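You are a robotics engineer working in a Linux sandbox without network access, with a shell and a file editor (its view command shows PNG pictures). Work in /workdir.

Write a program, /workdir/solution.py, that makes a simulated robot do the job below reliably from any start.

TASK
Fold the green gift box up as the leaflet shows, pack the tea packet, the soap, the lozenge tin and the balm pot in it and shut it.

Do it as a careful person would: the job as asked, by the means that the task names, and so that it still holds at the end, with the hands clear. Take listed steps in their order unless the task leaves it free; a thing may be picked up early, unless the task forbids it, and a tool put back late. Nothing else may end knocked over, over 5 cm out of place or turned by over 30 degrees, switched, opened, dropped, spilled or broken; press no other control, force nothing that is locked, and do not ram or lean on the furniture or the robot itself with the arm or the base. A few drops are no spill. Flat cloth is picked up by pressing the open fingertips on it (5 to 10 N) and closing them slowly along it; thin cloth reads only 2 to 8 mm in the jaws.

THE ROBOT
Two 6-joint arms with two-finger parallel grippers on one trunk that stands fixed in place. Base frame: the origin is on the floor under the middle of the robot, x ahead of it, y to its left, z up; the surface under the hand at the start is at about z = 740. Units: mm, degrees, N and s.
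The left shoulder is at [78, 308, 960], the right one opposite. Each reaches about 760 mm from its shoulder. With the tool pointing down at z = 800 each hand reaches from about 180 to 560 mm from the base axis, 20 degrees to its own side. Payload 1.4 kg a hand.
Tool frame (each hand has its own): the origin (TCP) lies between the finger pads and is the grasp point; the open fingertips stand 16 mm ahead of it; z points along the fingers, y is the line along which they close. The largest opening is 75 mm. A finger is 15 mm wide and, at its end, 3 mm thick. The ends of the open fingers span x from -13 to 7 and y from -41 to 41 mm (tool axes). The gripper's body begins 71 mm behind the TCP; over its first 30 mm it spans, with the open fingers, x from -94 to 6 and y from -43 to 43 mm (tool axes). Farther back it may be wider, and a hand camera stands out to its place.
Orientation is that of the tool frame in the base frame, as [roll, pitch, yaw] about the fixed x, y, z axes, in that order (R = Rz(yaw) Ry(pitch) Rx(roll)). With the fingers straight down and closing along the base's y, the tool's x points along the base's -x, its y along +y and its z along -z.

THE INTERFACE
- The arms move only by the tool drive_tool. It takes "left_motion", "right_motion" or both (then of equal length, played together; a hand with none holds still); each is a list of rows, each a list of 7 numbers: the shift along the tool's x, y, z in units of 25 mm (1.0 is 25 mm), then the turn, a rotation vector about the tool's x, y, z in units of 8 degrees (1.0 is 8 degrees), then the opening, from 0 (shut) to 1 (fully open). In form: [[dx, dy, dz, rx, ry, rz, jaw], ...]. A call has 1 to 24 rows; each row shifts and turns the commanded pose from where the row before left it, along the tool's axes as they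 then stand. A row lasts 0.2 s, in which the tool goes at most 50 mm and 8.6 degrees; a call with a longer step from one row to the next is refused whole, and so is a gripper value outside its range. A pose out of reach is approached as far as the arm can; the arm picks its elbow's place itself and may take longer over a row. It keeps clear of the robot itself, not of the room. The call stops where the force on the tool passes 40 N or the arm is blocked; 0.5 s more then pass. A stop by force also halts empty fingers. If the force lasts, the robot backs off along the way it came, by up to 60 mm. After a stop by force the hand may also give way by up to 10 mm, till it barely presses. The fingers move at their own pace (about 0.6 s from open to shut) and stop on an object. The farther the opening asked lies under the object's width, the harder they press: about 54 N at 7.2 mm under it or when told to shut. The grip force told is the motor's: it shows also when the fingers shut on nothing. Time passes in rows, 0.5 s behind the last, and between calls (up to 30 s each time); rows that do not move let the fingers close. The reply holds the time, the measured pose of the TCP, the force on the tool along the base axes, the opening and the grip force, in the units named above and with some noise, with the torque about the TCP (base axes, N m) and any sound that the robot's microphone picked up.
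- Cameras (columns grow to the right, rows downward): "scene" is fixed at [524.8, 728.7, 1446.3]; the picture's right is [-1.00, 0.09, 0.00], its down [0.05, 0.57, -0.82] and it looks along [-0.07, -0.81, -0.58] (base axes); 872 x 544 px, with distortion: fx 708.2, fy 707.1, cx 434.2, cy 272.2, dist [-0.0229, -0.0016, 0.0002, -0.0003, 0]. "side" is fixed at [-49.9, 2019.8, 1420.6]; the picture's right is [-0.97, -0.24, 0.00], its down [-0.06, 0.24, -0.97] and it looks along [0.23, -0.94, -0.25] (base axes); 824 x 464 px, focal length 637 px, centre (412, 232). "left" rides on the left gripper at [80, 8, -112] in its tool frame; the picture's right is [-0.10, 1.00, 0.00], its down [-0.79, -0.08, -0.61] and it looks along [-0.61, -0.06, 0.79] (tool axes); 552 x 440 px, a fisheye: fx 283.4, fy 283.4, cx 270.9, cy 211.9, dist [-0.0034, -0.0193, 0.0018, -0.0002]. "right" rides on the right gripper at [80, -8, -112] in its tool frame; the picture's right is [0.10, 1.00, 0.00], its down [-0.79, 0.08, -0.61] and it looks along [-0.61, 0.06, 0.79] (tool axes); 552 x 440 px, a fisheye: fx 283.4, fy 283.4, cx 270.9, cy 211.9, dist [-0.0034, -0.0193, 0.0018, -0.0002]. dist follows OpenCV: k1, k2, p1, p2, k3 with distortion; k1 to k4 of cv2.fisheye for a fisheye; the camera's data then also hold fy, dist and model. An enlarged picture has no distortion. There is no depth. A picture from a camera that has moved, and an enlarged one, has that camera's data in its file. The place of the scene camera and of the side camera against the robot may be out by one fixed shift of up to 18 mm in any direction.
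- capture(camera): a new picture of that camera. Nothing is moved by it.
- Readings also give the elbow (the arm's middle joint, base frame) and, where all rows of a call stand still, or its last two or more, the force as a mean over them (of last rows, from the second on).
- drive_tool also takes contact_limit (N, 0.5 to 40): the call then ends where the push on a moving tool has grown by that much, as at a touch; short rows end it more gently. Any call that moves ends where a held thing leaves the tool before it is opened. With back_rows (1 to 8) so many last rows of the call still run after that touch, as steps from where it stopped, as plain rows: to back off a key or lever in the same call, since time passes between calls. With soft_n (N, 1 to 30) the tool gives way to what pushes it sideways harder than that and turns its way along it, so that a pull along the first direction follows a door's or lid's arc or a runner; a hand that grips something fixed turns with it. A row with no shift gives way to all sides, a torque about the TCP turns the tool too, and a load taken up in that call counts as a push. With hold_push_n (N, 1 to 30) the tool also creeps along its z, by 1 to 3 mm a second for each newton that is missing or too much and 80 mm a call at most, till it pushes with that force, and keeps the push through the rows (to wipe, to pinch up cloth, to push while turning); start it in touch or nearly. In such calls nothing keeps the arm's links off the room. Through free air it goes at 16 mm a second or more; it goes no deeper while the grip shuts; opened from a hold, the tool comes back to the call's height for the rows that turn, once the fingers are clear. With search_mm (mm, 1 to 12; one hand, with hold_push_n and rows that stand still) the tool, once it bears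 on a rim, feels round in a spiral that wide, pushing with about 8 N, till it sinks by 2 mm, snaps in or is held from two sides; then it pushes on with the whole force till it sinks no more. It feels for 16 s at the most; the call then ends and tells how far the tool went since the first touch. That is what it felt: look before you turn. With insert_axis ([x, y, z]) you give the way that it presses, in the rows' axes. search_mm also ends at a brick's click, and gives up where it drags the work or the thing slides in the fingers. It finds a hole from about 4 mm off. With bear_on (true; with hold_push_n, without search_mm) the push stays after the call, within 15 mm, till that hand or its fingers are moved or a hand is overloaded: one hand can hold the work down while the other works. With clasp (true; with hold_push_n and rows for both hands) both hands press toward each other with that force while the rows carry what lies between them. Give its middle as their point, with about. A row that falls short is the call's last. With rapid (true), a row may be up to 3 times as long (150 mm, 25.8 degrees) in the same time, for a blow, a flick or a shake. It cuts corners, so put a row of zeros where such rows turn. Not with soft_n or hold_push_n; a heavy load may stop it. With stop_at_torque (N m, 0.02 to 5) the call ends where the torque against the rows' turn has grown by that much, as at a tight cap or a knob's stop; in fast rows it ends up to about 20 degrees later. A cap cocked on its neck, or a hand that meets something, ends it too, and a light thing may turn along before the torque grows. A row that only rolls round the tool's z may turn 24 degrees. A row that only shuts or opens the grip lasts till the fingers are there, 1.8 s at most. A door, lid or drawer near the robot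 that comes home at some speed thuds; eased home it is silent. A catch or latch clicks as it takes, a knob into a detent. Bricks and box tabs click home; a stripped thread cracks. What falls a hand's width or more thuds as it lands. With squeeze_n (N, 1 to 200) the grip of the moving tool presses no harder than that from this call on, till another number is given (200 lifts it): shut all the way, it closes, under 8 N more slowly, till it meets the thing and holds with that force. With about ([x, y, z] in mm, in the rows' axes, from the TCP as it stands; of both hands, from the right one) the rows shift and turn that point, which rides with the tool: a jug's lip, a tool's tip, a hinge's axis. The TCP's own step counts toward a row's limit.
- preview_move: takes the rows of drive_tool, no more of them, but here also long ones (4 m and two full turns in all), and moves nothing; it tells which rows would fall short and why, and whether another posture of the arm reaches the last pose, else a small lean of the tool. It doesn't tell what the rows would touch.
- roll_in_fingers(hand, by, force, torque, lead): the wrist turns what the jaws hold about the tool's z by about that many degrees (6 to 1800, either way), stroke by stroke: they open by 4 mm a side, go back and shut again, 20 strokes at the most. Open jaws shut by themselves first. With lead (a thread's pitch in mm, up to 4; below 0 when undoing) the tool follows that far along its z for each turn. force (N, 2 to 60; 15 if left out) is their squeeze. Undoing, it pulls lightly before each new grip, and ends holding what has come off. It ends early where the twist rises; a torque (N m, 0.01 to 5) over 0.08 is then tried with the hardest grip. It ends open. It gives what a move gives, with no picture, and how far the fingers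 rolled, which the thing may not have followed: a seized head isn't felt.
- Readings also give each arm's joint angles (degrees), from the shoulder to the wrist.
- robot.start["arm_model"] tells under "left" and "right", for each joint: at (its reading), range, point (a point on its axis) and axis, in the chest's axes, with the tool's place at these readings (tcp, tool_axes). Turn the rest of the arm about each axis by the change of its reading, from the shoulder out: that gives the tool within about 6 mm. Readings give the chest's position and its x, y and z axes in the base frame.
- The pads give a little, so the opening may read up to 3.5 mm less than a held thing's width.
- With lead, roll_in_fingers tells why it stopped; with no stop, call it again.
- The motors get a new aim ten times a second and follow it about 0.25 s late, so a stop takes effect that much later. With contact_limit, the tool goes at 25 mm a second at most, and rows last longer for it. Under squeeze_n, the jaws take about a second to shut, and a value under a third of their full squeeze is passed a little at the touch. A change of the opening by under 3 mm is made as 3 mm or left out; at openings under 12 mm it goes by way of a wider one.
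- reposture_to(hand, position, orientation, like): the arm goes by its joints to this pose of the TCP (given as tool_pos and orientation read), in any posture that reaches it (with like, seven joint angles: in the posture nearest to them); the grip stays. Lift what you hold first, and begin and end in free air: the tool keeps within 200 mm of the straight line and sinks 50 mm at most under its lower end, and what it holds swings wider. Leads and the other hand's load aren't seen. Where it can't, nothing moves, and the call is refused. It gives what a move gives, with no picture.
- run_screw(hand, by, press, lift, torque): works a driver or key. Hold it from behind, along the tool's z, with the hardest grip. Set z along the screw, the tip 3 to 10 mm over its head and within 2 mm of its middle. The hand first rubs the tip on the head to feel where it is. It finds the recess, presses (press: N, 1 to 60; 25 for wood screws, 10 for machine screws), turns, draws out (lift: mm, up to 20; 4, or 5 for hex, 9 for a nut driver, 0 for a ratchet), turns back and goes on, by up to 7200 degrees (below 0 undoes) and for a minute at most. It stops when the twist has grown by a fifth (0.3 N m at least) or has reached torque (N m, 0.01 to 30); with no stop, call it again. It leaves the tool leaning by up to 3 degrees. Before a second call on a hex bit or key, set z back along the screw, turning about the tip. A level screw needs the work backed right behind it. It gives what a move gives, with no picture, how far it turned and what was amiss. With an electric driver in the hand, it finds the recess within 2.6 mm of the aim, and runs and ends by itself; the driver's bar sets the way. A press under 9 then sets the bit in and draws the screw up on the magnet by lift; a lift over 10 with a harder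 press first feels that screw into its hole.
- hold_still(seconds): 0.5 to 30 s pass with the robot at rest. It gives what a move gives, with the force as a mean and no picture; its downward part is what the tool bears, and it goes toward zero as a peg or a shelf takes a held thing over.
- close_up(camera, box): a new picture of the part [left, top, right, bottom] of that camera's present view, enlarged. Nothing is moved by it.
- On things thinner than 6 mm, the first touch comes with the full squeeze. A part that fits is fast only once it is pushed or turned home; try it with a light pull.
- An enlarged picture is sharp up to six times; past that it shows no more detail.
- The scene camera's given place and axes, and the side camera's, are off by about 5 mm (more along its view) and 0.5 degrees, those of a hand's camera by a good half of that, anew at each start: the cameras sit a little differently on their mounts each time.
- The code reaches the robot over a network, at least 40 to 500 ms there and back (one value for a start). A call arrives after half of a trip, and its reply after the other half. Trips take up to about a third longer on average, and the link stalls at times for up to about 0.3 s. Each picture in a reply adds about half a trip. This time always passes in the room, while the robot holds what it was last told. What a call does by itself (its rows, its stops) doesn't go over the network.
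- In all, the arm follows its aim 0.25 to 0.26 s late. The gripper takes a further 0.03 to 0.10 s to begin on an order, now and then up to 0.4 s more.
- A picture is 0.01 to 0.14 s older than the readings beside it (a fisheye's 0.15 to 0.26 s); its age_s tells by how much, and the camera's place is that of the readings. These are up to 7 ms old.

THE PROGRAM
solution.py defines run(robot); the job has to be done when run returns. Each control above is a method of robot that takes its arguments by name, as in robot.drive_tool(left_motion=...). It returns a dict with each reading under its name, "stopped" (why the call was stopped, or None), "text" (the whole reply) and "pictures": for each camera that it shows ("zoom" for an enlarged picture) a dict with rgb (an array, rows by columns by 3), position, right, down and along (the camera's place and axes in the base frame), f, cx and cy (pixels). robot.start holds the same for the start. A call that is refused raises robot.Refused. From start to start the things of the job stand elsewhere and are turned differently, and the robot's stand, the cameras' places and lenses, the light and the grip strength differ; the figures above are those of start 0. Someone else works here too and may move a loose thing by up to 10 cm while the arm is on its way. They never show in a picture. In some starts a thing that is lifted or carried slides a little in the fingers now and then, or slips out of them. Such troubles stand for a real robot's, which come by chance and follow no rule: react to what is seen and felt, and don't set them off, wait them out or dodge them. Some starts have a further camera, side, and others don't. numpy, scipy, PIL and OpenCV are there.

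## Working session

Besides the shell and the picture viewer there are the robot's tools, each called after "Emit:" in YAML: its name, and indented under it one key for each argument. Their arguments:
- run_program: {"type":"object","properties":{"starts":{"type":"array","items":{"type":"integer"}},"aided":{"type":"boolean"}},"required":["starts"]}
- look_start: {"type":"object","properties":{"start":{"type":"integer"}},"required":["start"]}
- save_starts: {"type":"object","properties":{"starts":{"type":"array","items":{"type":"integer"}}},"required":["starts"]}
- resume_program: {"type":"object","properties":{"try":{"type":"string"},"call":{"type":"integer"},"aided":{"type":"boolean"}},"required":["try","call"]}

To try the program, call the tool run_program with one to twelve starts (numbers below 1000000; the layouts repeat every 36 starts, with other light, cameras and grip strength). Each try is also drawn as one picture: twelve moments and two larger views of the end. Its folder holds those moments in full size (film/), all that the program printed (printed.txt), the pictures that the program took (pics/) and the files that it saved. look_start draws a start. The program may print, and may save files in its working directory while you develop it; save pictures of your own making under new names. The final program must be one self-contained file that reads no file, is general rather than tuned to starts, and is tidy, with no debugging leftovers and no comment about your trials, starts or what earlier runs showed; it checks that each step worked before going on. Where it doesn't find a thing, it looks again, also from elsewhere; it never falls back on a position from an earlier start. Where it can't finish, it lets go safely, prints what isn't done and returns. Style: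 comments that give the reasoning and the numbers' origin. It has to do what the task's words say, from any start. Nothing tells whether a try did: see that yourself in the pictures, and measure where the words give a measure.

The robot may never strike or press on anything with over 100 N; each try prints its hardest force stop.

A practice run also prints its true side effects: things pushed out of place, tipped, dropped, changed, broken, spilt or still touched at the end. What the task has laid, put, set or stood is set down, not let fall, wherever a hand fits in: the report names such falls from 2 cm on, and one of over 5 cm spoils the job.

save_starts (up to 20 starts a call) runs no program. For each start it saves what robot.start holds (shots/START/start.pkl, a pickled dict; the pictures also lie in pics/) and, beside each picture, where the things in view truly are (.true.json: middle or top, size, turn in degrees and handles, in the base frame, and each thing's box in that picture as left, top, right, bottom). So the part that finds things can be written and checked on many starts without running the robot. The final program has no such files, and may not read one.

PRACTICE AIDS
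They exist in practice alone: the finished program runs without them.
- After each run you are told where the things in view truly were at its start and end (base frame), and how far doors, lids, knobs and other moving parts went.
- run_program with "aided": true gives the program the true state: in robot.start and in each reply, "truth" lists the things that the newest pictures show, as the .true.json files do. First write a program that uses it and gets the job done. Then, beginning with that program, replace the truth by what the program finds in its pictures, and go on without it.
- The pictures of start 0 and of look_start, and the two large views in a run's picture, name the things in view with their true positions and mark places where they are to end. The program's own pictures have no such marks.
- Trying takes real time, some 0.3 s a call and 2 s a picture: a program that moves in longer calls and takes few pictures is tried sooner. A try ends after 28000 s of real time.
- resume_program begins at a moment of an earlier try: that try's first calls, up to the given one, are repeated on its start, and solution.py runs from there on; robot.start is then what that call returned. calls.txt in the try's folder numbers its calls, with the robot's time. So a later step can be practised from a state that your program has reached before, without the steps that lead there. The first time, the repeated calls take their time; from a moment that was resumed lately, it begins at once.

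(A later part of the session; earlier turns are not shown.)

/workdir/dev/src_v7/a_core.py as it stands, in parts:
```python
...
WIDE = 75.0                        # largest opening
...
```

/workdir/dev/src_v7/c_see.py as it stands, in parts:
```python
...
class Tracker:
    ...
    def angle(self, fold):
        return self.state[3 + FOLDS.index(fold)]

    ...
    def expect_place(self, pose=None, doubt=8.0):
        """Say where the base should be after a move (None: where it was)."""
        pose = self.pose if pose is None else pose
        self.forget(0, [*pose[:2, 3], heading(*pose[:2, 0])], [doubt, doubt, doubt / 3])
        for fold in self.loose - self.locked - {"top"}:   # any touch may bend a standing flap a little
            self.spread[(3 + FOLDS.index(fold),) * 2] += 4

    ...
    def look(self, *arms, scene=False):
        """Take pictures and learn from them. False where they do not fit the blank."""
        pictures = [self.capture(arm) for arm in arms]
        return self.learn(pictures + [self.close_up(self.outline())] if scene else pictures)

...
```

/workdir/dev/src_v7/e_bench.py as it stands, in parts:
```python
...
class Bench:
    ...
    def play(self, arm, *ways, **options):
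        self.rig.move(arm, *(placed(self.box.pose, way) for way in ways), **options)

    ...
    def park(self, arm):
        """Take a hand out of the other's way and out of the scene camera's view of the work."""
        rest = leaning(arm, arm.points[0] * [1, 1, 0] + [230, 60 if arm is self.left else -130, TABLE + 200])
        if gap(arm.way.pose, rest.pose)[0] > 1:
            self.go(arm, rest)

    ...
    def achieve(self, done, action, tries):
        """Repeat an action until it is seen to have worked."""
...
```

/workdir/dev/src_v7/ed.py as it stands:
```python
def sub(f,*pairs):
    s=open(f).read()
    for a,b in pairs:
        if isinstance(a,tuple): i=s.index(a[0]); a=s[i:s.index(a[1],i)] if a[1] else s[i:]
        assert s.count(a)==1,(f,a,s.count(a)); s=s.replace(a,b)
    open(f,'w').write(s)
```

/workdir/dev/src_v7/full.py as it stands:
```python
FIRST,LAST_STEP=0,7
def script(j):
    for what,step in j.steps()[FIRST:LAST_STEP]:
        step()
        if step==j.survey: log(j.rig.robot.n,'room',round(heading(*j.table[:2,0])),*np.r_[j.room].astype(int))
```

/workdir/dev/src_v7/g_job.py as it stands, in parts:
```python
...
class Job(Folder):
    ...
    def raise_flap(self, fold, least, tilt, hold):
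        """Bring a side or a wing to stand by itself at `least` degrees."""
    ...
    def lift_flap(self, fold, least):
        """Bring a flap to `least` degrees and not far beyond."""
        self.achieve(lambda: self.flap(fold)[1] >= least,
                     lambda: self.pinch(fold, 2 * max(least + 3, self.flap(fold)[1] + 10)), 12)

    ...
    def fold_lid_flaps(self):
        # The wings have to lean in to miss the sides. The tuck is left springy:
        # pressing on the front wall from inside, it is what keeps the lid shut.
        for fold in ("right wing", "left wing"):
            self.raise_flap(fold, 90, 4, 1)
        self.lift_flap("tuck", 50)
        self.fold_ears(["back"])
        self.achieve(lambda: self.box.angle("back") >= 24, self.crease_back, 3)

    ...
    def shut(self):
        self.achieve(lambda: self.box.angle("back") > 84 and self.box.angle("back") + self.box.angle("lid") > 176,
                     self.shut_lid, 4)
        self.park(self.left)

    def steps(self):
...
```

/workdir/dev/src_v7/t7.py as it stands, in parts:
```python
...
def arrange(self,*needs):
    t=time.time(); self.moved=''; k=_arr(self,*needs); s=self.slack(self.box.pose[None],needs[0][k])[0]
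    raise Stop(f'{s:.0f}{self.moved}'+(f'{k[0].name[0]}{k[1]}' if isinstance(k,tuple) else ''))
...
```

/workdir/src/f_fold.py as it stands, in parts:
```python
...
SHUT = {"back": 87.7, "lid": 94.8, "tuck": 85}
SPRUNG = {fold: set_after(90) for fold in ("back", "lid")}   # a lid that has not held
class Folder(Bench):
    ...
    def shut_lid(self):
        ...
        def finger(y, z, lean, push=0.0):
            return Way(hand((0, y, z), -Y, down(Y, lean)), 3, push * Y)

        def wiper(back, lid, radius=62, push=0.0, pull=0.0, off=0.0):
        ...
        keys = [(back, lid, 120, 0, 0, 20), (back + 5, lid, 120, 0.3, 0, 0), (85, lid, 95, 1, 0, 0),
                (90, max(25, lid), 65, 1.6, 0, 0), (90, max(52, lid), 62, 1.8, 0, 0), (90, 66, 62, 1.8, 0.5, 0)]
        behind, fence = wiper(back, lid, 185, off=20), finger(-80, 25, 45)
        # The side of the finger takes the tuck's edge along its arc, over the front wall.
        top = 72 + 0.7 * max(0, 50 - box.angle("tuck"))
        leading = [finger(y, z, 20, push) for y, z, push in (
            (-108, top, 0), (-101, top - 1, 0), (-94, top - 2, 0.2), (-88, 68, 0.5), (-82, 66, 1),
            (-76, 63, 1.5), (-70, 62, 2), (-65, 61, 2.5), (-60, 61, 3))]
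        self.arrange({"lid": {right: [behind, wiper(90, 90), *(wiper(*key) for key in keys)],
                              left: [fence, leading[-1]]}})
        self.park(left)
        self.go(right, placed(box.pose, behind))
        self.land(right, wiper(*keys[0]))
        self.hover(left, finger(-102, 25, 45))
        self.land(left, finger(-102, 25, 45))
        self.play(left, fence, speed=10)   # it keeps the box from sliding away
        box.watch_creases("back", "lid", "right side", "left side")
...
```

```bash
cd /workdir/src && python3 - <<'E'
from ed import sub
sub('f_fold.py',
(('XXX',None),'''        # The hand goes back the way it came, since the lid may follow it.
        self.play(right, wiper(90, 90), free, wiper(90, 45, 90, off=25), wiper(45, 40, 160, off=30))
        self.play(left, finger(-110, 130, 30)._replace(jaw=WIDE))
        self.park(right)
        for arms in ([left], []):   # the second look is clear of both arms
            box.expect_place(doubt=10)
            box.outcomes = [SHUT, SPRUNG]
            self.look(*arms, scene=True)
            self.park(left)

'''))
sub('g_job.py',
('''        for fold in ("right wing", "left wing"):
            self.raise_flap(fold, 90, 4, 1)
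        self.lift_flap("tuck", 50)
''','''        for _ in range(2):   # once more for what the hand has brushed
            for fold in ("right wing", "left wing"):
                self.raise_flap(fold, 90, 4, 1)
            self.lift_flap("tuck", 50)
'''),
('''        self.achieve(lambda: self.box.angle("back") > 84 and self.box.angle("back") + self.box.angle("lid") > 176,
                     self.shut_lid, 4)
        self.park(self.left)
''','''        self.achieve(lambda: self.box.angle("back") > 78 and self.box.angle("back") + self.box.angle("lid") > 176,
                     self.shut_lid, 4)
        for arm in self.rig.arms:
            self.park(arm)
'''))
E
grep -h " look " ../runs/071_start{60,61,74,58}/log.txt | grep "lid:" | sed -E 's/ (rs|ls|rfe|lfe|rbe|lbe|fro|top|inn):[0-9]+//g' | cut -c1-140; cat t7.py; cat t12.py
```

```text
774  look ls  203/218 403 -111 182  # bac:84 lid:96 tuc:85 rw:95 lw:97
785  look l  142/154 402 -111 182  # bac:84 lid:96 tuc:85 rw:95 lw:97
807  look ls  199/222 410 -147 182  # bac:84 lid:96 tuc:85 rw:95 lw:97
818  look l  137/155 409 -147 182  # bac:83 lid:97 tuc:85 rw:95 lw:97
845  look ls  197/226 422 -185 182  # bac:84 lid:95 tuc:85 rw:95 lw:97
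728  look ls  255/286 408 -107 168  ERR tuc:-26 # bac:82 lid:96 tuc:59 rw:94 lw:98
739  look l  127/145 409 -107 168  ERR bac:-5 tuc:-25 # bac:83 lid:96 tuc:59 rw:94 lw:98
766  look ls  244/276 409 -133 169  ERR tuc:-25 # bac:85 lid:95 tuc:60 rw:94 lw:98
570  look rs  335/358 427 -161 185  # bac:32 lid:-2 tuc:62 rw:98 lw:81
572  look r  125/132 427 -161 185  # bac:32 lid:-2 tuc:61 rw:98 lw:81
579  look rs  332/353 428 -135 175  # bac:33 lid:-2 tuc:62 rw:98 lw:81
595  look r  198/231 428 -137 175  # bac:33 lid:-2 tuc:60 rw:95 lw:85
608  look r  145/177 429 -137 175  # bac:32 lid:-2 tuc:60 rw:95 lw:84
679  look rs  374/393 406 -127 185  # bac:32 lid:-2 tuc:62 rw:98 lw:81
710  look ls  349/429 401 -121 185  ERR tuc:-15 lw:-5 # bac:86 lid:96 tuc:70 rw:98 lw:83
621  look l  176/191 424 -124 178  # bac:29 lid:-2 tuc:53 rw:96 lw:98
639  look l  209/252 423 -124 178  # bac:29 lid:-2 tuc:54 rw:96 lw:98
648  look l  244/286 423 -123 178  # bac:30 lid:-2 tuc:53 rw:95 lw:99
664  look r  169/213 423 -124 178  # bac:30 lid:-2 tuc:53 rw:95 lw:99
671  look r  211/249 424 -124 178  # bac:30 lid:-2 tuc:53 rw:97 lw:99
685  look r  148/179 424 -125 178  # bac:29 lid:-2 tuc:53 rw:97 lw:99
691  look r  168/180 424 -125 178  # bac:30 lid:-2 tuc:53 rw:97 lw:99
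703  look l  152/159 423 -125 178  # bac:30 lid:-2 tuc:53 rw:96 lw:99
728  look ls  306/371 422 -121 177  # bac:85 lid:94 tuc:85 rw:97 lw:99
# plan-only walk through all steps on the saved starts
from off import *
class Stop(Exception): pass
_arr=Bench.arrange
def arrange(self,*needs):
    t=time.time(); self.moved=''; k=_arr(self,*needs); s=self.slack(self.box.pose[None],needs[0][k])[0]
    raise Stop(f'{s:.0f}{self.moved}'+(f'{k[0].name[0]}{k[1]}' if isinstance(k,tuple) else ''))
Bench.arrange=arrange
def mv(self,goal,*a): self.box.expect_place(goal); self.moved='>(%d,%d,%d)'%tuple(self.box.state[:3]%[1e9,-1e9,360])
Bench.slide=Bench.carry=mv
for n in('park','view','look'): setattr(Bench,n,lambda *a,**k:None)
for i in map(int,sys.argv[1:]):
    st,th=shot(i); j=Job(Fake(st)); j.box.capture=lambda arm=None:j.box.prepare(st['pictures']['scene']); j.box.latest=[]; T={t['name']:t for t in th}
    j.locate=lambda *g:j.lying.update({x.name:shift(*T[x.name]['centre'][:2],BOARD)@turn(UP*T[x.name]['yaw']) for x in g})
    j.survey(); out=[]; t0=time.time()
    def do(tag,f,*a,**ang):
        try: f(*a)
        except Stop as e: out.append(f'{tag}:{e}')
        for k,v in ang.items(): j.box.expect(k.replace('_',' '),v)
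    for s in('right','left'): do(s[0]+'s',j.pinch,s+' side',135,**{s+'_side':60}); do('f',j.flatten,s+' side',24,1,**{s+'_side':84})
    for e in('right front','left front','right back','left back'): do('ear',j.fold_ear,e+' ear',1,90,**{e+' ear':88})
    do('inn',j.pinch,'inner',100,inner=45,top=10); do('top',j.crease_top,top=50); do('fro',j.pinch,'front',90,front=45); do('roll',j.roll_front,**TRAY); do('tab',j.press_tabs)
    for s in('right','left'): do(s[0]+'w',j.pinch,s+' wing',135,**{s+'_wing':60}); do('f',j.flatten,s+' wing',4,1,**{s+'_wing':98})
    do('tuc',j.pinch,'tuck',110,tuck=55); do('tip',j.crease_back,back=32)
    for g in GOODS: do(g.name[0],j.pack,g); del j.lying[g.name]
    do('shut',j.shut_lid)
    print(i,np.round(np.r_[j.room]),*[o for o in out if '>' in o or int(re.search(r':(-?\d+)',o)[1])<6 or o[1]==':' and o[0]!='f'],f'{time.time()-t0:.0f}s',flush=True)
from off import *
for f in ['065.41/664','065.41/673','068.47/721']+sys.argv[1:]:
    j,ps,t=replay(*f.split('/')); b=j.box; b.outcomes=[SHUT, {"back": 47, "lid": 40}]; b.expect('tuck',56); ta=true_angles(t)
    print(f,b.learn(ps),b.agreement,[(round(b.angle(k)),ta.get(k)) for k in SHUT],b.state[:3],true_box(t))
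```

```bash
cd /workdir/src && python3 - <<'E'
from ed import sub
sub('f_fold.py',
('''        self.play(right, wiper(90, 90), free, wiper(90, 45, 90, off=25), wiper(45, 40, 160, off=30))''',
'''        self.play(right, wiper(90, 90), free, *leaving)'''),
('''        self.arrange({"lid": {right: [behind, wiper(90, 90), *(wiper(*key) for key in keys)],''',
'''        leaving = [wiper(90, 45, 90, off=25), wiper(45, 40, 160, off=30)]
        self.arrange({"lid": {right: [behind, wiper(90, 90), *leaving, *(wiper(*key) for key in keys)],'''))
sub('g_job.py',('> 176','> 174'))
E
timeout 500 python3 t7.py 20 32 5 2>&1 | cut -c1-700; ./mk full.py
```

```text
20 [ 119. -573.  445.   51.] rs:-47>(293,-167,181) f:-17 ls:15>(269,-167,181) ear:3>(317,-227,166) ear:27>(281,-287,176) ear:-19>(317,-323,171) ear:29>(293,-311,171) inn:16>(305,-179,166) roll:9>(317,-107,161) rw:-31>(317,-95,176) f:-7 lw:6>(317,-59,171) tuc:17>(317,-83,181) tip:7>(341,-179,176) t:7r8 s:7r30 l:7l15 b:7r15 2s
32 [ 111. -246.  490.  363.] ear:12>(252,-76,170) ear:-41>(372,-160,130) ear:12>(252,-76,170) inn:25>(264,-88,145) fro:25>(300,-52,140) roll:14>(324,-64,155) tab:26>(276,-100,150) rw:-20>(456,-112,125) f:9>(432,-136,55) lw:13>(432,-100,125) tuc:1>(324,-16,175) tip:-4>(324,-4,185) t:28>(312,-16,215)l15 s:28l22 l:28l30 b:28r30 shut:14>(324,-16,195) 3s
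5 [ 284. -572.  681.   -1.] ls:27>(453,-287,154) ear:26>(417,-311,169) roll:25>(381,-215,179) t:30>(381,-191,164)r15 s:38r30 l:25l30 b:38r22 shut:22>(381,-167,179) 3s
```

Emit:
run_program:
  starts: [56,62,63,64,65,66,67,68,69,70,71,77]
  aided: true

```text
start 56: the program ran to its end; ended at 171 s after 107 calls; force stops 0; side effects: none; picture: runs/073_start56/film.png
truly, at the start (base frame, mm): green gift box middle [286.0, -210.0, 741.0], turned -178.0 degrees; tea packet middle [242.0, 127.0, 758.0], turned -115.0 degrees; green gift box inside top [286.0, -212.0, 742.0], turned -178.0 degrees; soap middle [285.0, 213.0, 758.0], turned -115.0 degrees; lozenge tin middle [360.0, 175.0, 757.0], turned -115.0 degrees; balm pot middle [317.0, 90.0, 757.0], turned -117.0 degrees; goods board middle [301.0, 151.0, 744.0], turned -117.0 degrees; green gift box wall top middle [282.0, -83.0, 741.0], turned to -0.0 degrees (shut 90.0, open 0.0); green gift box front wall middle [283.0, -110.0, 741.0], turned to -0.0 degrees (shut 90.0, open 0.0); green gift box inner wall middle [282.0, -56.0, 741.0], turned to -0.0 degrees (shut 90.0, open 0.0); yellow t-shirt middle [532.0, 212.0, 774.0], its own corners (two of the hem, then the upper outer ends) [[471.0, 215.0, 742.0], [529.0, 215.0, 741.0], [557.0, 116.0, 741.0], [495.0, 286.0, 741.0]], the middle of its top edge [614.0, 190.0, 742.0], 19% lying open; green gift box right front ear middle [173.0, -111.0, 741.0], turned to -0.0 degrees (shut 90.0, open 0.0); green gift box left front ear middle [393.0, -105.0, 741.0], turned to -0.0 degrees (shut 90.0, open 0.0); green gift box right side middle [175.0, -213.0, 741.0], turned to 0.0 degrees (shut 90.0, open 0.0); green gift box left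 side middle [397.0, -207.0, 741.0], turned to 0.0 degrees (shut 90.0, open 0.0); green gift box back wall middle [289.0, -310.0, 741.0], turned to -0.0 degrees (shut 90.0, open 0.0)
truly, at the end (base frame, mm): green gift box middle [286.0, -210.0, 741.0], turned -178.0 degrees; tea packet middle [242.0, 127.0, 758.0], turned -115.0 degrees; green gift box inside top [286.0, -212.0, 742.0], turned -178.0 degrees; soap middle [285.0, 213.0, 758.0], turned -115.0 degrees; lozenge tin middle [360.0, 175.0, 757.0], turned -115.0 degrees; balm pot middle [317.0, 90.0, 757.0], turned -117.0 degrees; green gift box back wall middle [289.0, -310.0, 741.0], turned to -0.0 degrees (shut 90.0, open 0.0); green gift box right side middle [175.0, -213.0, 741.0], turned to 0.0 degrees (shut 90.0, open 0.0); green gift box right back ear middle [179.0, -313.0, 741.0], turned to 0.0 degrees (shut 90.0, open 0.0); green gift box front wall middle [283.0, -110.0, 741.0], turned to -0.0 degrees (shut 90.0, open 0.0); green gift box left side middle [397.0, -207.0, 741.0], turned to 0.0 degrees (shut 90.0, open 0.0); green gift box right front ear middle [173.0, -111.0, 741.0], turned to -0.0 degrees (shut 90.0, open 0.0); green gift box left back ear middle [399.0, -306.0, 741.0], turned to 0.0 degrees (shut 90.0, open 0.0); green gift box wall top middle [282.0, -83.0, 741.0], turned to -0.0 degrees (shut 90.0, open 0.0); green gift box lid middle [292.0, -406.0, 741.0], turned to 0.0 degrees (shut 90.0, open 0.0); green gift box right lid wing middle [191.0, -412.0, 741.0], turned to 0.0 degrees (shut 90.0, open 0.0)
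truly, parts that move: green gift box wall top turns from 90 (shut) to 0 (open) degrees: -0 at the start, -0 to -0 on the way, -0 at the end; green gift box front wall turns from 90 (shut) to 0 (open) degrees: -0 at the start, -0 to -0 on the way, -0 at the end; green gift box inner wall turns from 90 (shut) to 0 (open) degrees: -0 at the start, -0 to -0 on the way, -0 at the end; green gift box right front ear turns from 90 (shut) to 0 (open) degrees: -0 at the start, -0 to -0 on the way, -0 at the end; green gift box left front ear turns from 90 (shut) to 0 (open) degrees: -0 at the start, -0 to -0 on the way, -0 at the end; green gift box right side turns from 90 (shut) to 0 (open) degrees: 0 at the start, 0 to 0 on the way, 0 at the end; green gift box left side turns from 90 (shut) to 0 (open) degrees: 0 at the start, 0 to 0 on the way, 0 at the end; green gift box back wall turns from 90 (shut) to 0 (open) degrees: -0 at the start, -0 to -0 on the way, -0 at the end

start 62: the program ran to its end; ended at 1258 s after 693 calls; force stops 1, the hardest at 42 N; side effects: none; picture: runs/073_start62/film.png
truly, at the start (base frame, mm): green gift box middle [526.0, -240.0, 741.0], turned -157.0 degrees; tea packet middle [447.0, 52.0, 758.0], turned -84.0 degrees; green gift box inside top [526.0, -242.0, 742.0], turned -157.0 degrees; soap middle [441.0, 148.0, 758.0], turned -84.0 degrees; lozenge tin middle [525.0, 154.0, 757.0], turned -84.0 degrees; balm pot middle [531.0, 58.0, 757.0], turned -86.0 degrees; green gift box right front ear middle [384.0, -189.0, 741.0], turned to -0.0 degrees (shut 90.0, open 0.0); green gift box inner wall middle [466.0, -98.0, 741.0], turned to -0.0 degrees (shut 90.0, open 0.0); green gift box wall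 top middle [477.0, -123.0, 741.0], turned to -0.0 degrees (shut 90.0, open 0.0); green gift box right side middle [424.0, -283.0, 741.0], turned to 0.0 degrees (shut 90.0, open 0.0); green gift box front wall middle [487.0, -148.0, 741.0], turned to -0.0 degrees (shut 90.0, open 0.0); green gift box right back ear middle [462.0, -374.0, 741.0], turned to 0.0 degrees (shut 90.0, open 0.0); green gift box left front ear middle [588.0, -103.0, 741.0], turned to -0.0 degrees (shut 90.0, open 0.0); goods board middle [486.0, 103.0, 744.0], turned -86.0 degrees; green gift box back wall middle [564.0, -332.0, 741.0], turned to -0.0 degrees (shut 90.0, open 0.0); green gift box left side middle [628.0, -197.0, 741.0], turned to 0.0 degrees (shut 90.0, open 0.0)
truly, at the end (base frame, mm): green gift box middle [424.0, -108.0, 741.0], turned -176.0 degrees; tea packet middle [397.0, -142.0, 752.0], turned -176.0 degrees; green gift box inside top [424.0, -109.0, 742.0], turned -176.0 degrees; soap middle [456.0, -80.0, 752.0], turned 5.0 degrees; lozenge tin middle [395.0, -85.0, 751.0], turned 5.0 degrees; balm pot middle [462.0, -139.0, 752.0], turned -122.0 degrees; green gift box right back ear middle [369.0, -185.0, 765.0], turned to 89.4 degrees (shut 90.0, open 0.0); green gift box back wall middle [429.0, -184.0, 766.0], turned to 87.6 degrees (shut 90.0, open 0.0); green gift box left back ear middle [489.0, -176.0, 766.0], turned to 89.6 degrees (shut 90.0, open 0.0); green gift box right lid wing middle [344.0, -118.0, 768.0], turned to 97.6 degrees (shut 90.0, open 0.0); green gift box right side middle [337.0, -114.0, 766.0], turned to 89.9 degrees (shut 90.0, open 0.0); goods board middle [486.0, 102.0, 744.0], turned -86.0 degrees; green gift box lid middle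 [424.0, -114.0, 787.0], turned to 94.8 degrees (shut 90.0, open 0.0); green gift box left lid wing middle [503.0, -106.0, 768.0], turned to 97.6 degrees (shut 90.0, open 0.0); green gift box left side middle [510.0, -101.0, 766.0], turned to 89.6 degrees (shut 90.0, open 0.0); green gift box right front ear middle [361.0, -40.0, 765.0], turned to 89.6 degrees (shut 90.0, open 0.0)
truly, parts that move: green gift box right front ear turns from 90 (shut) to 0 (open) degrees: -0 at the start, -8.5 to 161.2 on the way, 89.6 at the end; green gift box inner wall turns from 90 (shut) to 0 (open) degrees: -0 at the start, -0 to 108.9 on the way, 94.9 at the end; green gift box wall top turns from 90 (shut) to 0 (open) degrees: -0 at the start, -0 to 101.7 on the way, 84.2 at the end; green gift box right side turns from 90 (shut) to 0 (open) degrees: 0 at the start, 0 to 139.9 on the way, 89.9 at the end; green gift box front wall turns from 90 (shut) to 0 (open) degrees: -0 at the start, -0.1 to 102.9 on the way, 89.5 at the end; green gift box right back ear turns from 90 (shut) to 0 (open) degrees: 0 at the start, -8.5 to 158.1 on the way, 89.4 at the end; green gift box left front ear turns from 90 (shut) to 0 (open) degrees: -0 at the start, -14.4 to 162.3 on the way, 89.6 at the end; green gift box back wall turns from 90 (shut) to 0 (open) degrees: -0 at the start, -1.1 to 90.5 on the way, 87.6 at the end

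start 63: the program ran to its end; ended at 1139 s after 705 calls; force stops 2, the hardest at 40 N; side effects: none; picture: runs/073_start63/film.png
truly, at the start (base frame, mm): green gift box middle [513.0, -237.0, 741.0], turned -175.0 degrees; tea packet middle [424.0, 63.0, 758.0], turned -85.0 degrees; green gift box inside top [514.0, -239.0, 742.0], turned -175.0 degrees; soap middle [420.0, 159.0, 758.0], turned -85.0 degrees; lozenge tin middle [504.0, 163.0, 757.0], turned -85.0 degrees; balm pot middle [508.0, 67.0, 757.0], turned -87.0 degrees; green gift box right front ear middle [395.0, -145.0, 741.0], turned to -0.0 degrees (shut 90.0, open 0.0); green gift box right side middle [403.0, -247.0, 741.0], turned to 0.0 degrees (shut 90.0, open 0.0); goods board middle [464.0, 113.0, 744.0], turned -87.0 degrees; green gift box front wall middle [505.0, -138.0, 741.0], turned to -0.0 degrees (shut 90.0, open 0.0); green gift box wall top middle [503.0, -111.0, 741.0], turned to -0.0 degrees (shut 90.0, open 0.0); green gift box inner wall middle [501.0, -84.0, 741.0], turned to -0.0 degrees (shut 90.0, open 0.0); green gift box right back ear middle [412.0, -346.0, 741.0], turned to 0.0 degrees (shut 90.0, open 0.0); green gift box back wall middle [522.0, -337.0, 741.0], turned to -0.0 degrees (shut 90.0, open 0.0); green gift box left front ear middle [615.0, -127.0, 741.0], turned to -0.0 degrees (shut 90.0, open 0.0); green gift box right lid wing middle [429.0, -444.0, 741.0], turned to 0.0 degrees (shut 90.0, open 0.0)
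truly, at the end (base frame, mm): green gift box middle [398.0, -95.0, 741.0], turned -178.0 degrees; tea packet middle [361.0, -128.0, 752.0], turned -180.0 degrees; green gift box inside top [398.0, -97.0, 742.0], turned -178.0 degrees; soap middle [436.0, -70.0, 752.0], turned 2.0 degrees; lozenge tin middle [373.0, -71.0, 751.0], turned 1.0 degrees; balm pot middle [438.0, -127.0, 752.0], turned -150.0 degrees; green gift box right back ear middle [340.0, -170.0, 765.0], turned to 89.4 degrees (shut 90.0, open 0.0); green gift box back wall middle [400.0, -172.0, 766.0], turned to 87.6 degrees (shut 90.0, open 0.0); green gift box left back ear middle [459.0, -167.0, 765.0], turned to 89.5 degrees (shut 90.0, open 0.0); goods board middle [464.0, 113.0, 744.0], turned -87.0 degrees; green gift box right lid wing middle [318.0, -102.0, 768.0], turned to 96.3 degrees (shut 90.0, open 0.0); green gift box lid middle [398.0, -102.0, 787.0], turned to 94.9 degrees (shut 90.0, open 0.0); green gift box right side middle [311.0, -98.0, 766.0], turned to 89.8 degrees (shut 90.0, open 0.0); green gift box left lid wing middle [478.0, -97.0, 768.0], turned to 96.9 degrees (shut 90.0, open 0.0); green gift box wall top middle [395.0, -22.0, 790.0], turned to 83.4 degrees (shut 90.0, open 0.0); green gift box left side middle [483.0, -93.0, 766.0], turned to 90.9 degrees (shut 90.0, open 0.0)
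truly, parts that move: green gift box right front ear turns from 90 (shut) to 0 (open) degrees: -0 at the start, -16.5 to 160.5 on the way, 89.6 at the end; green gift box right side turns from 90 (shut) to 0 (open) degrees: 0 at the start, 0 to 145.2 on the way, 89.8 at the end; green gift box front wall turns from 90 (shut) to 0 (open) degrees: -0 at the start, -0.1 to 97.2 on the way, 89.5 at the end; green gift box wall top turns from 90 (shut) to 0 (open) degrees: -0 at the start, -0 to 103.3 on the way, 83.4 at the end; green gift box inner wall turns from 90 (shut) to 0 (open) degrees: -0 at the start, -0 to 108 on the way, 95.8 at the end; green gift box right back ear turns from 90 (shut) to 0 (open) degrees: 0 at the start, -16.5 to 158.2 on the way, 89.4 at the end; green gift box back wall turns from 90 (shut) to 0 (open) degrees: -0 at the start, -0.5 to 90.5 on the way, 87.6 at the end; green gift box left front ear turns from 90 (shut) to 0 (open) degrees: -0 at the start, -23.4 to 160.5 on the way, 89.6 at the end

start 64: the program ran to its end; ended at 1262 s after 770 calls; force stops 2, the hardest at 59 N; side effects: none; picture: runs/073_start64/film.png
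truly, at the start (base frame, mm): green gift box middle [457.0, -244.0, 741.0], turned 179.0 degrees; tea packet middle [484.0, 14.0, 758.0], turned -86.0 degrees; green gift box inside top [457.0, -245.0, 742.0], turned 179.0 degrees; soap middle [480.0, 110.0, 758.0], turned -86.0 degrees; lozenge tin middle [564.0, 113.0, 757.0], turned -86.0 degrees; balm pot middle [568.0, 17.0, 757.0], turned -88.0 degrees; green gift box right front ear middle [348.0, -141.0, 741.0], turned to -0.0 degrees (shut 90.0, open 0.0); green gift box right side middle [346.0, -242.0, 741.0], turned to 0.0 degrees (shut 90.0, open 0.0); green gift box wall top middle [459.0, -117.0, 741.0], turned to -0.0 degrees (shut 90.0, open 0.0); green gift box front wall middle [458.0, -144.0, 741.0], turned to -0.0 degrees (shut 90.0, open 0.0); green gift box inner wall middle [459.0, -90.0, 741.0], turned to -0.0 degrees (shut 90.0, open 0.0); green gift box right back ear middle [345.0, -342.0, 741.0], turned to 0.0 degrees (shut 90.0, open 0.0); green gift box left front ear middle [569.0, -144.0, 741.0], turned to -0.0 degrees (shut 90.0, open 0.0); green gift box back wall middle [455.0, -344.0, 741.0], turned to -0.0 degrees (shut 90.0, open 0.0); goods board middle [524.0, 63.0, 744.0], turned -88.0 degrees; green gift box left side middle [567.0, -246.0, 741.0], turned to 0.0 degrees (shut 90.0, open 0.0)
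truly, at the end (base frame, mm): green gift box middle [414.0, -147.0, 741.0], turned 179.0 degrees; tea packet middle [381.0, -179.0, 752.0], turned 178.0 degrees; green gift box inside top [414.0, -149.0, 742.0], turned 179.0 degrees; soap middle [449.0, -124.0, 752.0], turned -2.0 degrees; lozenge tin middle [381.0, -119.0, 751.0], turned -2.0 degrees; balm pot middle [447.0, -184.0, 752.0], turned -141.0 degrees; green gift box right back ear middle [353.0, -219.0, 766.0], turned to 90.2 degrees (shut 90.0, open 0.0); green gift box back wall middle [413.0, -224.0, 766.0], turned to 87.7 degrees (shut 90.0, open 0.0); green gift box left back ear middle [472.0, -221.0, 765.0], turned to 89.5 degrees (shut 90.0, open 0.0); green gift box right lid wing middle [334.0, -150.0, 769.0], turned to 96.9 degrees (shut 90.0, open 0.0); green gift box right side middle [327.0, -146.0, 766.0], turned to 89.6 degrees (shut 90.0, open 0.0); green gift box lid middle [414.0, -154.0, 787.0], turned to 94.3 degrees (shut 90.0, open 0.0); green gift box left lid wing middle [494.0, -152.0, 769.0], turned to 95.8 degrees (shut 90.0, open 0.0); green gift box left side middle [500.0, -149.0, 766.0], turned to 90.0 degrees (shut 90.0, open 0.0); green gift box right front ear middle [357.0, -74.0, 766.0], turned to 89.6 degrees (shut 90.0, open 0.0); green gift box wall top middle [415.0, -74.0, 790.0], turned to 84.8 degrees (shut 90.0, open 0.0)
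truly, parts that move: green gift box right front ear turns from 90 (shut) to 0 (open) degrees: -0 at the start, -11.8 to 160 on the way, 89.6 at the end; green gift box right side turns from 90 (shut) to 0 (open) degrees: 0 at the start, 0 to 141.5 on the way, 89.6 at the end; green gift box wall top turns from 90 (shut) to 0 (open) degrees: -0 at the start, -0 to 110.1 on the way, 84.8 at the end; green gift box front wall turns from 90 (shut) to 0 (open) degrees: -0 at the start, -0.1 to 90.6 on the way, 89.4 at the end; green gift box inner wall turns from 90 (shut) to 0 (open) degrees: -0 at the start, -0 to 106.8 on the way, 94.4 at the end; green gift box right back ear turns from 90 (shut) to 0 (open) degrees: 0 at the start, -11.8 to 159.9 on the way, 90.2 at the end; green gift box left front ear turns from 90 (shut) to 0 (open) degrees: -0 at the start, -23.5 to 161 on the way, 89.6 at the end; green gift box back wall turns from 90 (shut) to 0 (open) degrees: -0 at the start, -0.5 to 90.5 on the way, 87.7 at the end

start 65: the program ran to its end; ended at 1137 s after 712 calls; force stops 1, the hardest at 40 N; side effects: none; picture: runs/073_start65/film.png
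truly, at the start (base frame, mm): green gift box middle [424.0, -239.0, 741.0], turned -174.0 degrees; tea packet middle [441.0, 32.0, 758.0], turned -73.0 degrees; green gift box inside top [424.0, -240.0, 742.0], turned -174.0 degrees; soap middle [416.0, 125.0, 758.0], turned -73.0 degrees; lozenge tin middle [497.0, 147.0, 757.0], turned -73.0 degrees; balm pot middle [523.0, 54.0, 757.0], turned -75.0 degrees; green gift box front wall middle [413.0, -139.0, 741.0], turned to -0.0 degrees (shut 90.0, open 0.0); green gift box wall top middle [410.0, -112.0, 741.0], turned to -0.0 degrees (shut 90.0, open 0.0); green gift box right front ear middle [303.0, -149.0, 741.0], turned to -0.0 degrees (shut 90.0, open 0.0); green gift box right side middle [314.0, -251.0, 741.0], turned to 0.0 degrees (shut 90.0, open 0.0); green gift box inner wall middle [407.0, -86.0, 741.0], turned to -0.0 degrees (shut 90.0, open 0.0); green gift box left front ear middle [523.0, -125.0, 741.0], turned to -0.0 degrees (shut 90.0, open 0.0); green gift box left side middle [534.0, -226.0, 741.0], turned to 0.0 degrees (shut 90.0, open 0.0); green gift box back wall middle [435.0, -338.0, 741.0], turned to -0.0 degrees (shut 90.0, open 0.0); green gift box right back ear middle [325.0, -349.0, 741.0], turned to 0.0 degrees (shut 90.0, open 0.0); green gift box left back ear middle [545.0, -325.0, 741.0], turned to 0.0 degrees (shut 90.0, open 0.0)
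truly, at the end (base frame, mm): green gift box middle [381.0, -121.0, 741.0], turned 172.0 degrees; tea packet middle [346.0, -148.0, 752.0], turned 172.0 degrees; green gift box inside top [380.0, -122.0, 742.0], turned 172.0 degrees; soap middle [421.0, -103.0, 752.0], turned -8.0 degrees; lozenge tin middle [346.0, -89.0, 751.0], turned -7.0 degrees; balm pot middle [413.0, -157.0, 752.0], turned -152.0 degrees; green gift box back wall middle [370.0, -197.0, 766.0], turned to 87.7 degrees (shut 90.0, open 0.0); green gift box right back ear middle [312.0, -185.0, 766.0], turned to 89.6 degrees (shut 90.0, open 0.0); green gift box left back ear middle [430.0, -201.0, 765.0], turned to 89.8 degrees (shut 90.0, open 0.0); green gift box lid middle [380.0, -127.0, 787.0], turned to 94.9 degrees (shut 90.0, open 0.0); green gift box right lid wing middle [301.0, -114.0, 768.0], turned to 96.9 degrees (shut 90.0, open 0.0); green gift box right side middle [295.0, -109.0, 766.0], turned to 89.6 degrees (shut 90.0, open 0.0); goods board middle [470.0, 89.0, 744.0], turned -75.0 degrees; green gift box left lid wing middle [460.0, -135.0, 768.0], turned to 95.8 degrees (shut 90.0, open 0.0); green gift box left side middle [466.0, -132.0, 766.0], turned to 91.4 degrees (shut 90.0, open 0.0); green gift box wall top middle [390.0, -48.0, 790.0], turned to 82.7 degrees (shut 90.0, open 0.0)
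truly, parts that move: green gift box front wall turns from 90 (shut) to 0 (open) degrees: -0 at the start, -0.1 to 90.5 on the way, 89.5 at the end; green gift box wall top turns from 90 (shut) to 0 (open) degrees: -0 at the start, -0 to 96.3 on the way, 82.7 at the end; green gift box right front ear turns from 90 (shut) to 0 (open) degrees: -0 at the start, -24 to 160.3 on the way, 89.6 at the end; green gift box right side turns from 90 (shut) to 0 (open) degrees: 0 at the start, 0 to 146 on the way, 89.6 at the end; green gift box inner wall turns from 90 (shut) to 0 (open) degrees: -0 at the start, -0 to 108.7 on the way, 96.5 at the end; green gift box left front ear turns from 90 (shut) to 0 (open) degrees: -0 at the start, -18.4 to 161.1 on the way, 89.6 at the end; green gift box left side turns from 90 (shut) to 0 (open) degrees: 0 at the start, 0 to 146.4 on the way, 91.4 at the end; green gift box back wall turns from 90 (shut) to 0 (open) degrees: -0 at the start, -0.3 to 90.5 on the way, 87.7 at the end

start 66: the program ran to its end; ended at 1087 s after 725 calls; force stops 1, the hardest at 40 N; side effects: none; picture: runs/073_start66/film.png
truly, at the start (base frame, mm): green gift box middle [431.0, -247.0, 741.0], turned -165.0 degrees; tea packet middle [436.0, 3.0, 758.0], turned -93.0 degrees; green gift box inside top [432.0, -249.0, 742.0], turned -165.0 degrees; soap middle [444.0, 98.0, 758.0], turned -93.0 degrees; lozenge tin middle [528.0, 91.0, 757.0], turned -93.0 degrees; balm pot middle [519.0, -4.0, 757.0], turned -95.0 degrees; green gift box right front ear middle [298.0, -178.0, 741.0], turned to -0.0 degrees (shut 90.0, open 0.0); green gift box right side middle [325.0, -277.0, 741.0], turned to 0.0 degrees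 (shut 90.0, open 0.0); green gift box front wall middle [405.0, -151.0, 741.0], turned to -0.0 degrees (shut 90.0, open 0.0); green gift box wall top middle [398.0, -125.0, 741.0], turned to -0.0 degrees (shut 90.0, open 0.0); green gift box inner wall middle [390.0, -99.0, 741.0], turned to -0.0 degrees (shut 90.0, open 0.0); green gift box right back ear middle [351.0, -372.0, 741.0], turned to 0.0 degrees (shut 90.0, open 0.0); green gift box back wall middle [458.0, -344.0, 741.0], turned to -0.0 degrees (shut 90.0, open 0.0); green gift box left front ear middle [511.0, -119.0, 741.0], turned to -0.0 degrees (shut 90.0, open 0.0); green gift box left side middle [538.0, -218.0, 741.0], turned to 0.0 degrees (shut 90.0, open 0.0); green gift box right lid wing middle [387.0, -466.0, 741.0], turned to 0.0 degrees (shut 90.0, open 0.0)
truly, at the end (base frame, mm): green gift box middle [367.0, -142.0, 741.0], turned 173.0 degrees; tea packet middle [330.0, -169.0, 752.0], turned 173.0 degrees; green gift box inside top [367.0, -143.0, 742.0], turned 173.0 degrees; soap middle [402.0, -119.0, 752.0], turned -7.0 degrees; lozenge tin middle [339.0, -110.0, 751.0], turned -7.0 degrees; balm pot middle [401.0, -180.0, 752.0], turned -152.0 degrees; green gift box right back ear middle [299.0, -207.0, 765.0], turned to 89.7 degrees (shut 90.0, open 0.0); green gift box back wall middle [357.0, -218.0, 766.0], turned to 87.6 degrees (shut 90.0, open 0.0); green gift box left back ear middle [417.0, -222.0, 765.0], turned to 89.5 degrees (shut 90.0, open 0.0); green gift box lid middle [366.0, -148.0, 788.0], turned to 94.0 degrees (shut 90.0, open 0.0); green gift box right lid wing middle [287.0, -135.0, 769.0], turned to 95.8 degrees (shut 90.0, open 0.0); green gift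 box right side middle [281.0, -131.0, 766.0], turned to 89.8 degrees (shut 90.0, open 0.0); green gift box left lid wing middle [446.0, -155.0, 769.0], turned to 95.8 degrees (shut 90.0, open 0.0); green gift box left side middle [452.0, -153.0, 766.0], turned to 90.6 degrees (shut 90.0, open 0.0); green gift box wall top middle [376.0, -69.0, 790.0], turned to 84.5 degrees (shut 90.0, open 0.0); green gift box lid flap middle [375.0, -77.0, 766.0], turned to 85.7 degrees (shut 90.0, open 0.0)
truly, parts that move: green gift box right front ear turns from 90 (shut) to 0 (open) degrees: -0 at the start, -16.9 to 160 on the way, 89.6 at the end; green gift box right side turns from 90 (shut) to 0 (open) degrees: 0 at the start, 0 to 143.4 on the way, 89.8 at the end; green gift box front wall turns from 90 (shut) to 0 (open) degrees: -0 at the start, -0.2 to 90.6 on the way, 89.4 at the end; green gift box wall top turns from 90 (shut) to 0 (open) degrees: -0 at the start, -0 to 104.3 on the way, 84.5 at the end; green gift box inner wall turns from 90 (shut) to 0 (open) degrees: -0 at the start, -0 to 107.2 on the way, 94.7 at the end; green gift box right back ear turns from 90 (shut) to 0 (open) degrees: 0 at the start, -16.9 to 160.8 on the way, 89.7 at the end; green gift box back wall turns from 90 (shut) to 0 (open) degrees: -0 at the start, -0.5 to 90.5 on the way, 87.6 at the end; green gift box left front ear turns from 90 (shut) to 0 (open) degrees: -0 at the start, -16.4 to 161.7 on the way, 89.6 at the end

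start 67: the program ran to its end; ended at 1161 s after 739 calls; force stops 0; side effects: none; picture: runs/073_start67/film.png
truly, at the start (base frame, mm): green gift box middle [472.0, -175.0, 741.0], turned -145.0 degrees; tea packet middle [427.0, 82.0, 758.0], turned -62.0 degrees; green gift box inside top [473.0, -176.0, 742.0], turned -145.0 degrees; soap middle [386.0, 168.0, 758.0], turned -62.0 degrees; lozenge tin middle [461.0, 205.0, 757.0], turned -62.0 degrees; balm pot middle [503.0, 119.0, 757.0], turned -64.0 degrees; green gift box right front ear middle [324.0, -154.0, 741.0], turned to -0.0 degrees (shut 90.0, open 0.0); green gift box inner wall middle [384.0, -49.0, 741.0], turned to -0.0 degrees (shut 90.0, open 0.0); green gift box wall top middle [400.0, -70.0, 741.0], turned to -0.0 degrees (shut 90.0, open 0.0); green gift box front wall middle [415.0, -93.0, 741.0], turned to -0.0 degrees (shut 90.0, open 0.0); green gift box right side middle [382.0, -238.0, 741.0], turned to 0.0 degrees (shut 90.0, open 0.0); green gift box left front ear middle [505.0, -28.0, 741.0], turned to -0.0 degrees (shut 90.0, open 0.0); goods board middle [444.0, 143.0, 744.0], turned -64.0 degrees; green gift box right back ear middle [439.0, -319.0, 741.0], turned to 0.0 degrees (shut 90.0, open 0.0); green gift box left side middle [563.0, -111.0, 741.0], turned to 0.0 degrees (shut 90.0, open 0.0); green gift box back wall middle [530.0, -257.0, 741.0], turned to -0.0 degrees (shut 90.0, open 0.0)
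truly, at the end (base frame, mm): green gift box middle [391.0, -75.0, 741.0], turned -176.0 degrees; tea packet middle [360.0, -106.0, 752.0], turned 3.0 degrees; green gift box inside top [391.0, -77.0, 742.0], turned -176.0 degrees; soap middle [427.0, -44.0, 752.0], turned 0.0 degrees; lozenge tin middle [365.0, -50.0, 751.0], turned 3.0 degrees; balm pot middle [428.0, -106.0, 752.0], turned -60.0 degrees; goods board middle [444.0, 143.0, 744.0], turned -64.0 degrees; green gift box right back ear middle [336.0, -152.0, 765.0], turned to 89.7 degrees (shut 90.0, open 0.0); green gift box back wall middle [396.0, -152.0, 766.0], turned to 87.7 degrees (shut 90.0, open 0.0); green gift box left back ear middle [455.0, -144.0, 766.0], turned to 90.7 degrees (shut 90.0, open 0.0); green gift box right lid wing middle [311.0, -84.0, 768.0], turned to 96.8 degrees (shut 90.0, open 0.0); green gift box right side middle [305.0, -81.0, 766.0], turned to 89.7 degrees (shut 90.0, open 0.0); green gift box lid middle [391.0, -81.0, 787.0], turned to 94.5 degrees (shut 90.0, open 0.0); green gift box wall top middle [386.0, -2.0, 790.0], turned to 83.7 degrees (shut 90.0, open 0.0); yellow t-shirt middle [655.0, 249.0, 774.0], its own corners (two of the hem, then the upper outer ends) [[594.0, 240.0, 742.0], [651.0, 251.0, 741.0], [698.0, 159.0, 741.0], [605.0, 314.0, 741.0]], the middle of its top edge [739.0, 243.0, 742.0], 19% lying open; green gift box right front ear middle [329.0, -6.0, 766.0], turned to 89.6 degrees (shut 90.0, open 0.0)
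truly, parts that move: green gift box right front ear turns from 90 (shut) to 0 (open) degrees: -0 at the start, -9.1 to 160.5 on the way, 89.6 at the end; green gift box inner wall turns from 90 (shut) to 0 (open) degrees: -0 at the start, -0 to 108.5 on the way, 95.4 at the end; green gift box wall top turns from 90 (shut) to 0 (open) degrees: -0 at the start, -0 to 100.7 on the way, 83.7 at the end; green gift box front wall turns from 90 (shut) to 0 (open) degrees: -0 at the start, -0.1 to 104.8 on the way, 89.5 at the end; green gift box right side turns from 90 (shut) to 0 (open) degrees: 0 at the start, 0 to 140.2 on the way, 89.7 at the end; green gift box left front ear turns from 90 (shut) to 0 (open) degrees: -0 at the start, -4.1 to 161.4 on the way, 89.6 at the end; green gift box right back ear turns from 90 (shut) to 0 (open) degrees: 0 at the start, -9.1 to 160.1 on the way, 89.7 at the end; green gift box left side turns from 90 (shut) to 0 (open) degrees: 0 at the start, 0 to 137.9 on the way, 89.6 at the end

start 68: the program ran to its end; ended at 740 s after 489 calls; force stops 0; side effects: none; picture: runs/073_start68/film.png
truly, at the start (base frame, mm): green gift box middle [309.0, -162.0, 741.0], turned 110.0 degrees; tea packet middle [485.0, 75.0, 758.0], turned -139.0 degrees; green gift box inside top [307.0, -163.0, 742.0], turned 110.0 degrees; soap middle [560.0, 135.0, 758.0], turned -139.0 degrees; lozenge tin middle [612.0, 69.0, 757.0], turned -139.0 degrees; balm pot middle [538.0, 9.0, 757.0], turned -141.0 degrees; green gift box front wall middle [403.0, -128.0, 741.0], turned to -0.0 degrees (shut 90.0, open 0.0); green gift box wall top middle [428.0, -118.0, 741.0], turned to -0.0 degrees (shut 90.0,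 open 0.0); green gift box left side middle [347.0, -266.0, 741.0], turned to 0.0 degrees (shut 90.0, open 0.0); green gift box left front ear middle [443.0, -231.0, 741.0], turned to -0.0 degrees (shut 90.0, open 0.0); green gift box inner wall middle [453.0, -109.0, 741.0], turned to -0.0 degrees (shut 90.0, open 0.0); green gift box back wall middle [215.0, -197.0, 741.0], turned to -0.0 degrees (shut 90.0, open 0.0); green gift box right side middle [270.0, -58.0, 741.0], turned to 0.0 degrees (shut 90.0, open 0.0); green gift box right front ear middle [366.0, -23.0, 741.0], turned to -0.0 degrees (shut 90.0, open 0.0); green gift box left back ear middle [254.0, -300.0, 741.0], turned to 0.0 degrees (shut 90.0, open 0.0); green gift box right back ear middle [177.0, -93.0, 741.0], turned to 0.0 degrees (shut 90.0, open 0.0)
truly, at the end (base frame, mm): green gift box middle [156.0, -159.0, 741.0], turned 121.0 degrees; tea packet middle [485.0, 75.0, 758.0], turned -139.0 degrees; green gift box inside top [155.0, -160.0, 743.0], turned 121.0 degrees; soap middle [560.0, 135.0, 758.0], turned -139.0 degrees; lozenge tin middle [612.0, 69.0, 757.0], turned -139.0 degrees; balm pot middle [538.0, 9.0, 757.0], turned -141.0 degrees; green gift box left side middle [202.0, -235.0, 766.0], turned to 84.6 degrees (shut 90.0, open 0.0); green gift box left front ear middle [249.0, -173.0, 768.0], turned to 89.9 degrees (shut 90.0, open 0.0); green gift box left back ear middle [126.0, -250.0, 768.0], turned to 90.4 degrees (shut 90.0, open 0.0); green gift box right front ear middle [189.0, -70.0, 768.0], turned to 87.5 degrees (shut 90.0, open 0.0); green gift box right back ear middle [63.0, -142.0, 768.0], turned to 93.9 degrees (shut 90.0, open 0.0); green gift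 box right side middle [111.0, -83.0, 766.0], turned to 84.0 degrees (shut 90.0, open 0.0); green gift box front wall middle [242.0, -108.0, 741.0], turned to 0.3 degrees (shut 90.0, open 0.0); green gift box back wall middle [70.0, -210.0, 741.0], turned to -0.0 degrees (shut 90.0, open 0.0); green gift box wall top middle [265.0, -94.0, 742.0], turned to 3.0 degrees (shut 90.0, open 0.0); green gift box inner wall middle [281.0, -85.0, 760.0], turned to 45.7 degrees (shut 90.0, open 0.0)
truly, parts that move: green gift box front wall turns from 90 (shut) to 0 (open) degrees: -0 at the start, -0.2 to 0.7 on the way, 0.3 at the end; green gift box wall top turns from 90 (shut) to 0 (open) degrees: -0 at the start, -0 to 13.8 on the way, 3 at the end; green gift box left side turns from 90 (shut) to 0 (open) degrees: 0 at the start, 0 to 142.3 on the way, 84.6 at the end; green gift box left front ear turns from 90 (shut) to 0 (open) degrees: -0 at the start, -13.3 to 159.5 on the way, 89.9 at the end; green gift box inner wall turns from 90 (shut) to 0 (open) degrees: -0 at the start, -0.1 to 87.8 on the way, 45.7 at the end; green gift box back wall turns from 90 (shut) to 0 (open) degrees: -0 at the start, -1 to 0.2 on the way, -0 at the end; green gift box right side turns from 90 (shut) to 0 (open) degrees: 0 at the start, 0 to 143.3 on the way, 84 at the end; green gift box right front ear turns from 90 (shut) to 0 (open) degrees: -0 at the start, -16.7 to 157.9 on the way, 87.5 at the end

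start 69: the program ran to its end; ended at 1144 s after 778 calls; force stops 1, the hardest at 40 N; side effects: none; picture: runs/073_start69/film.png
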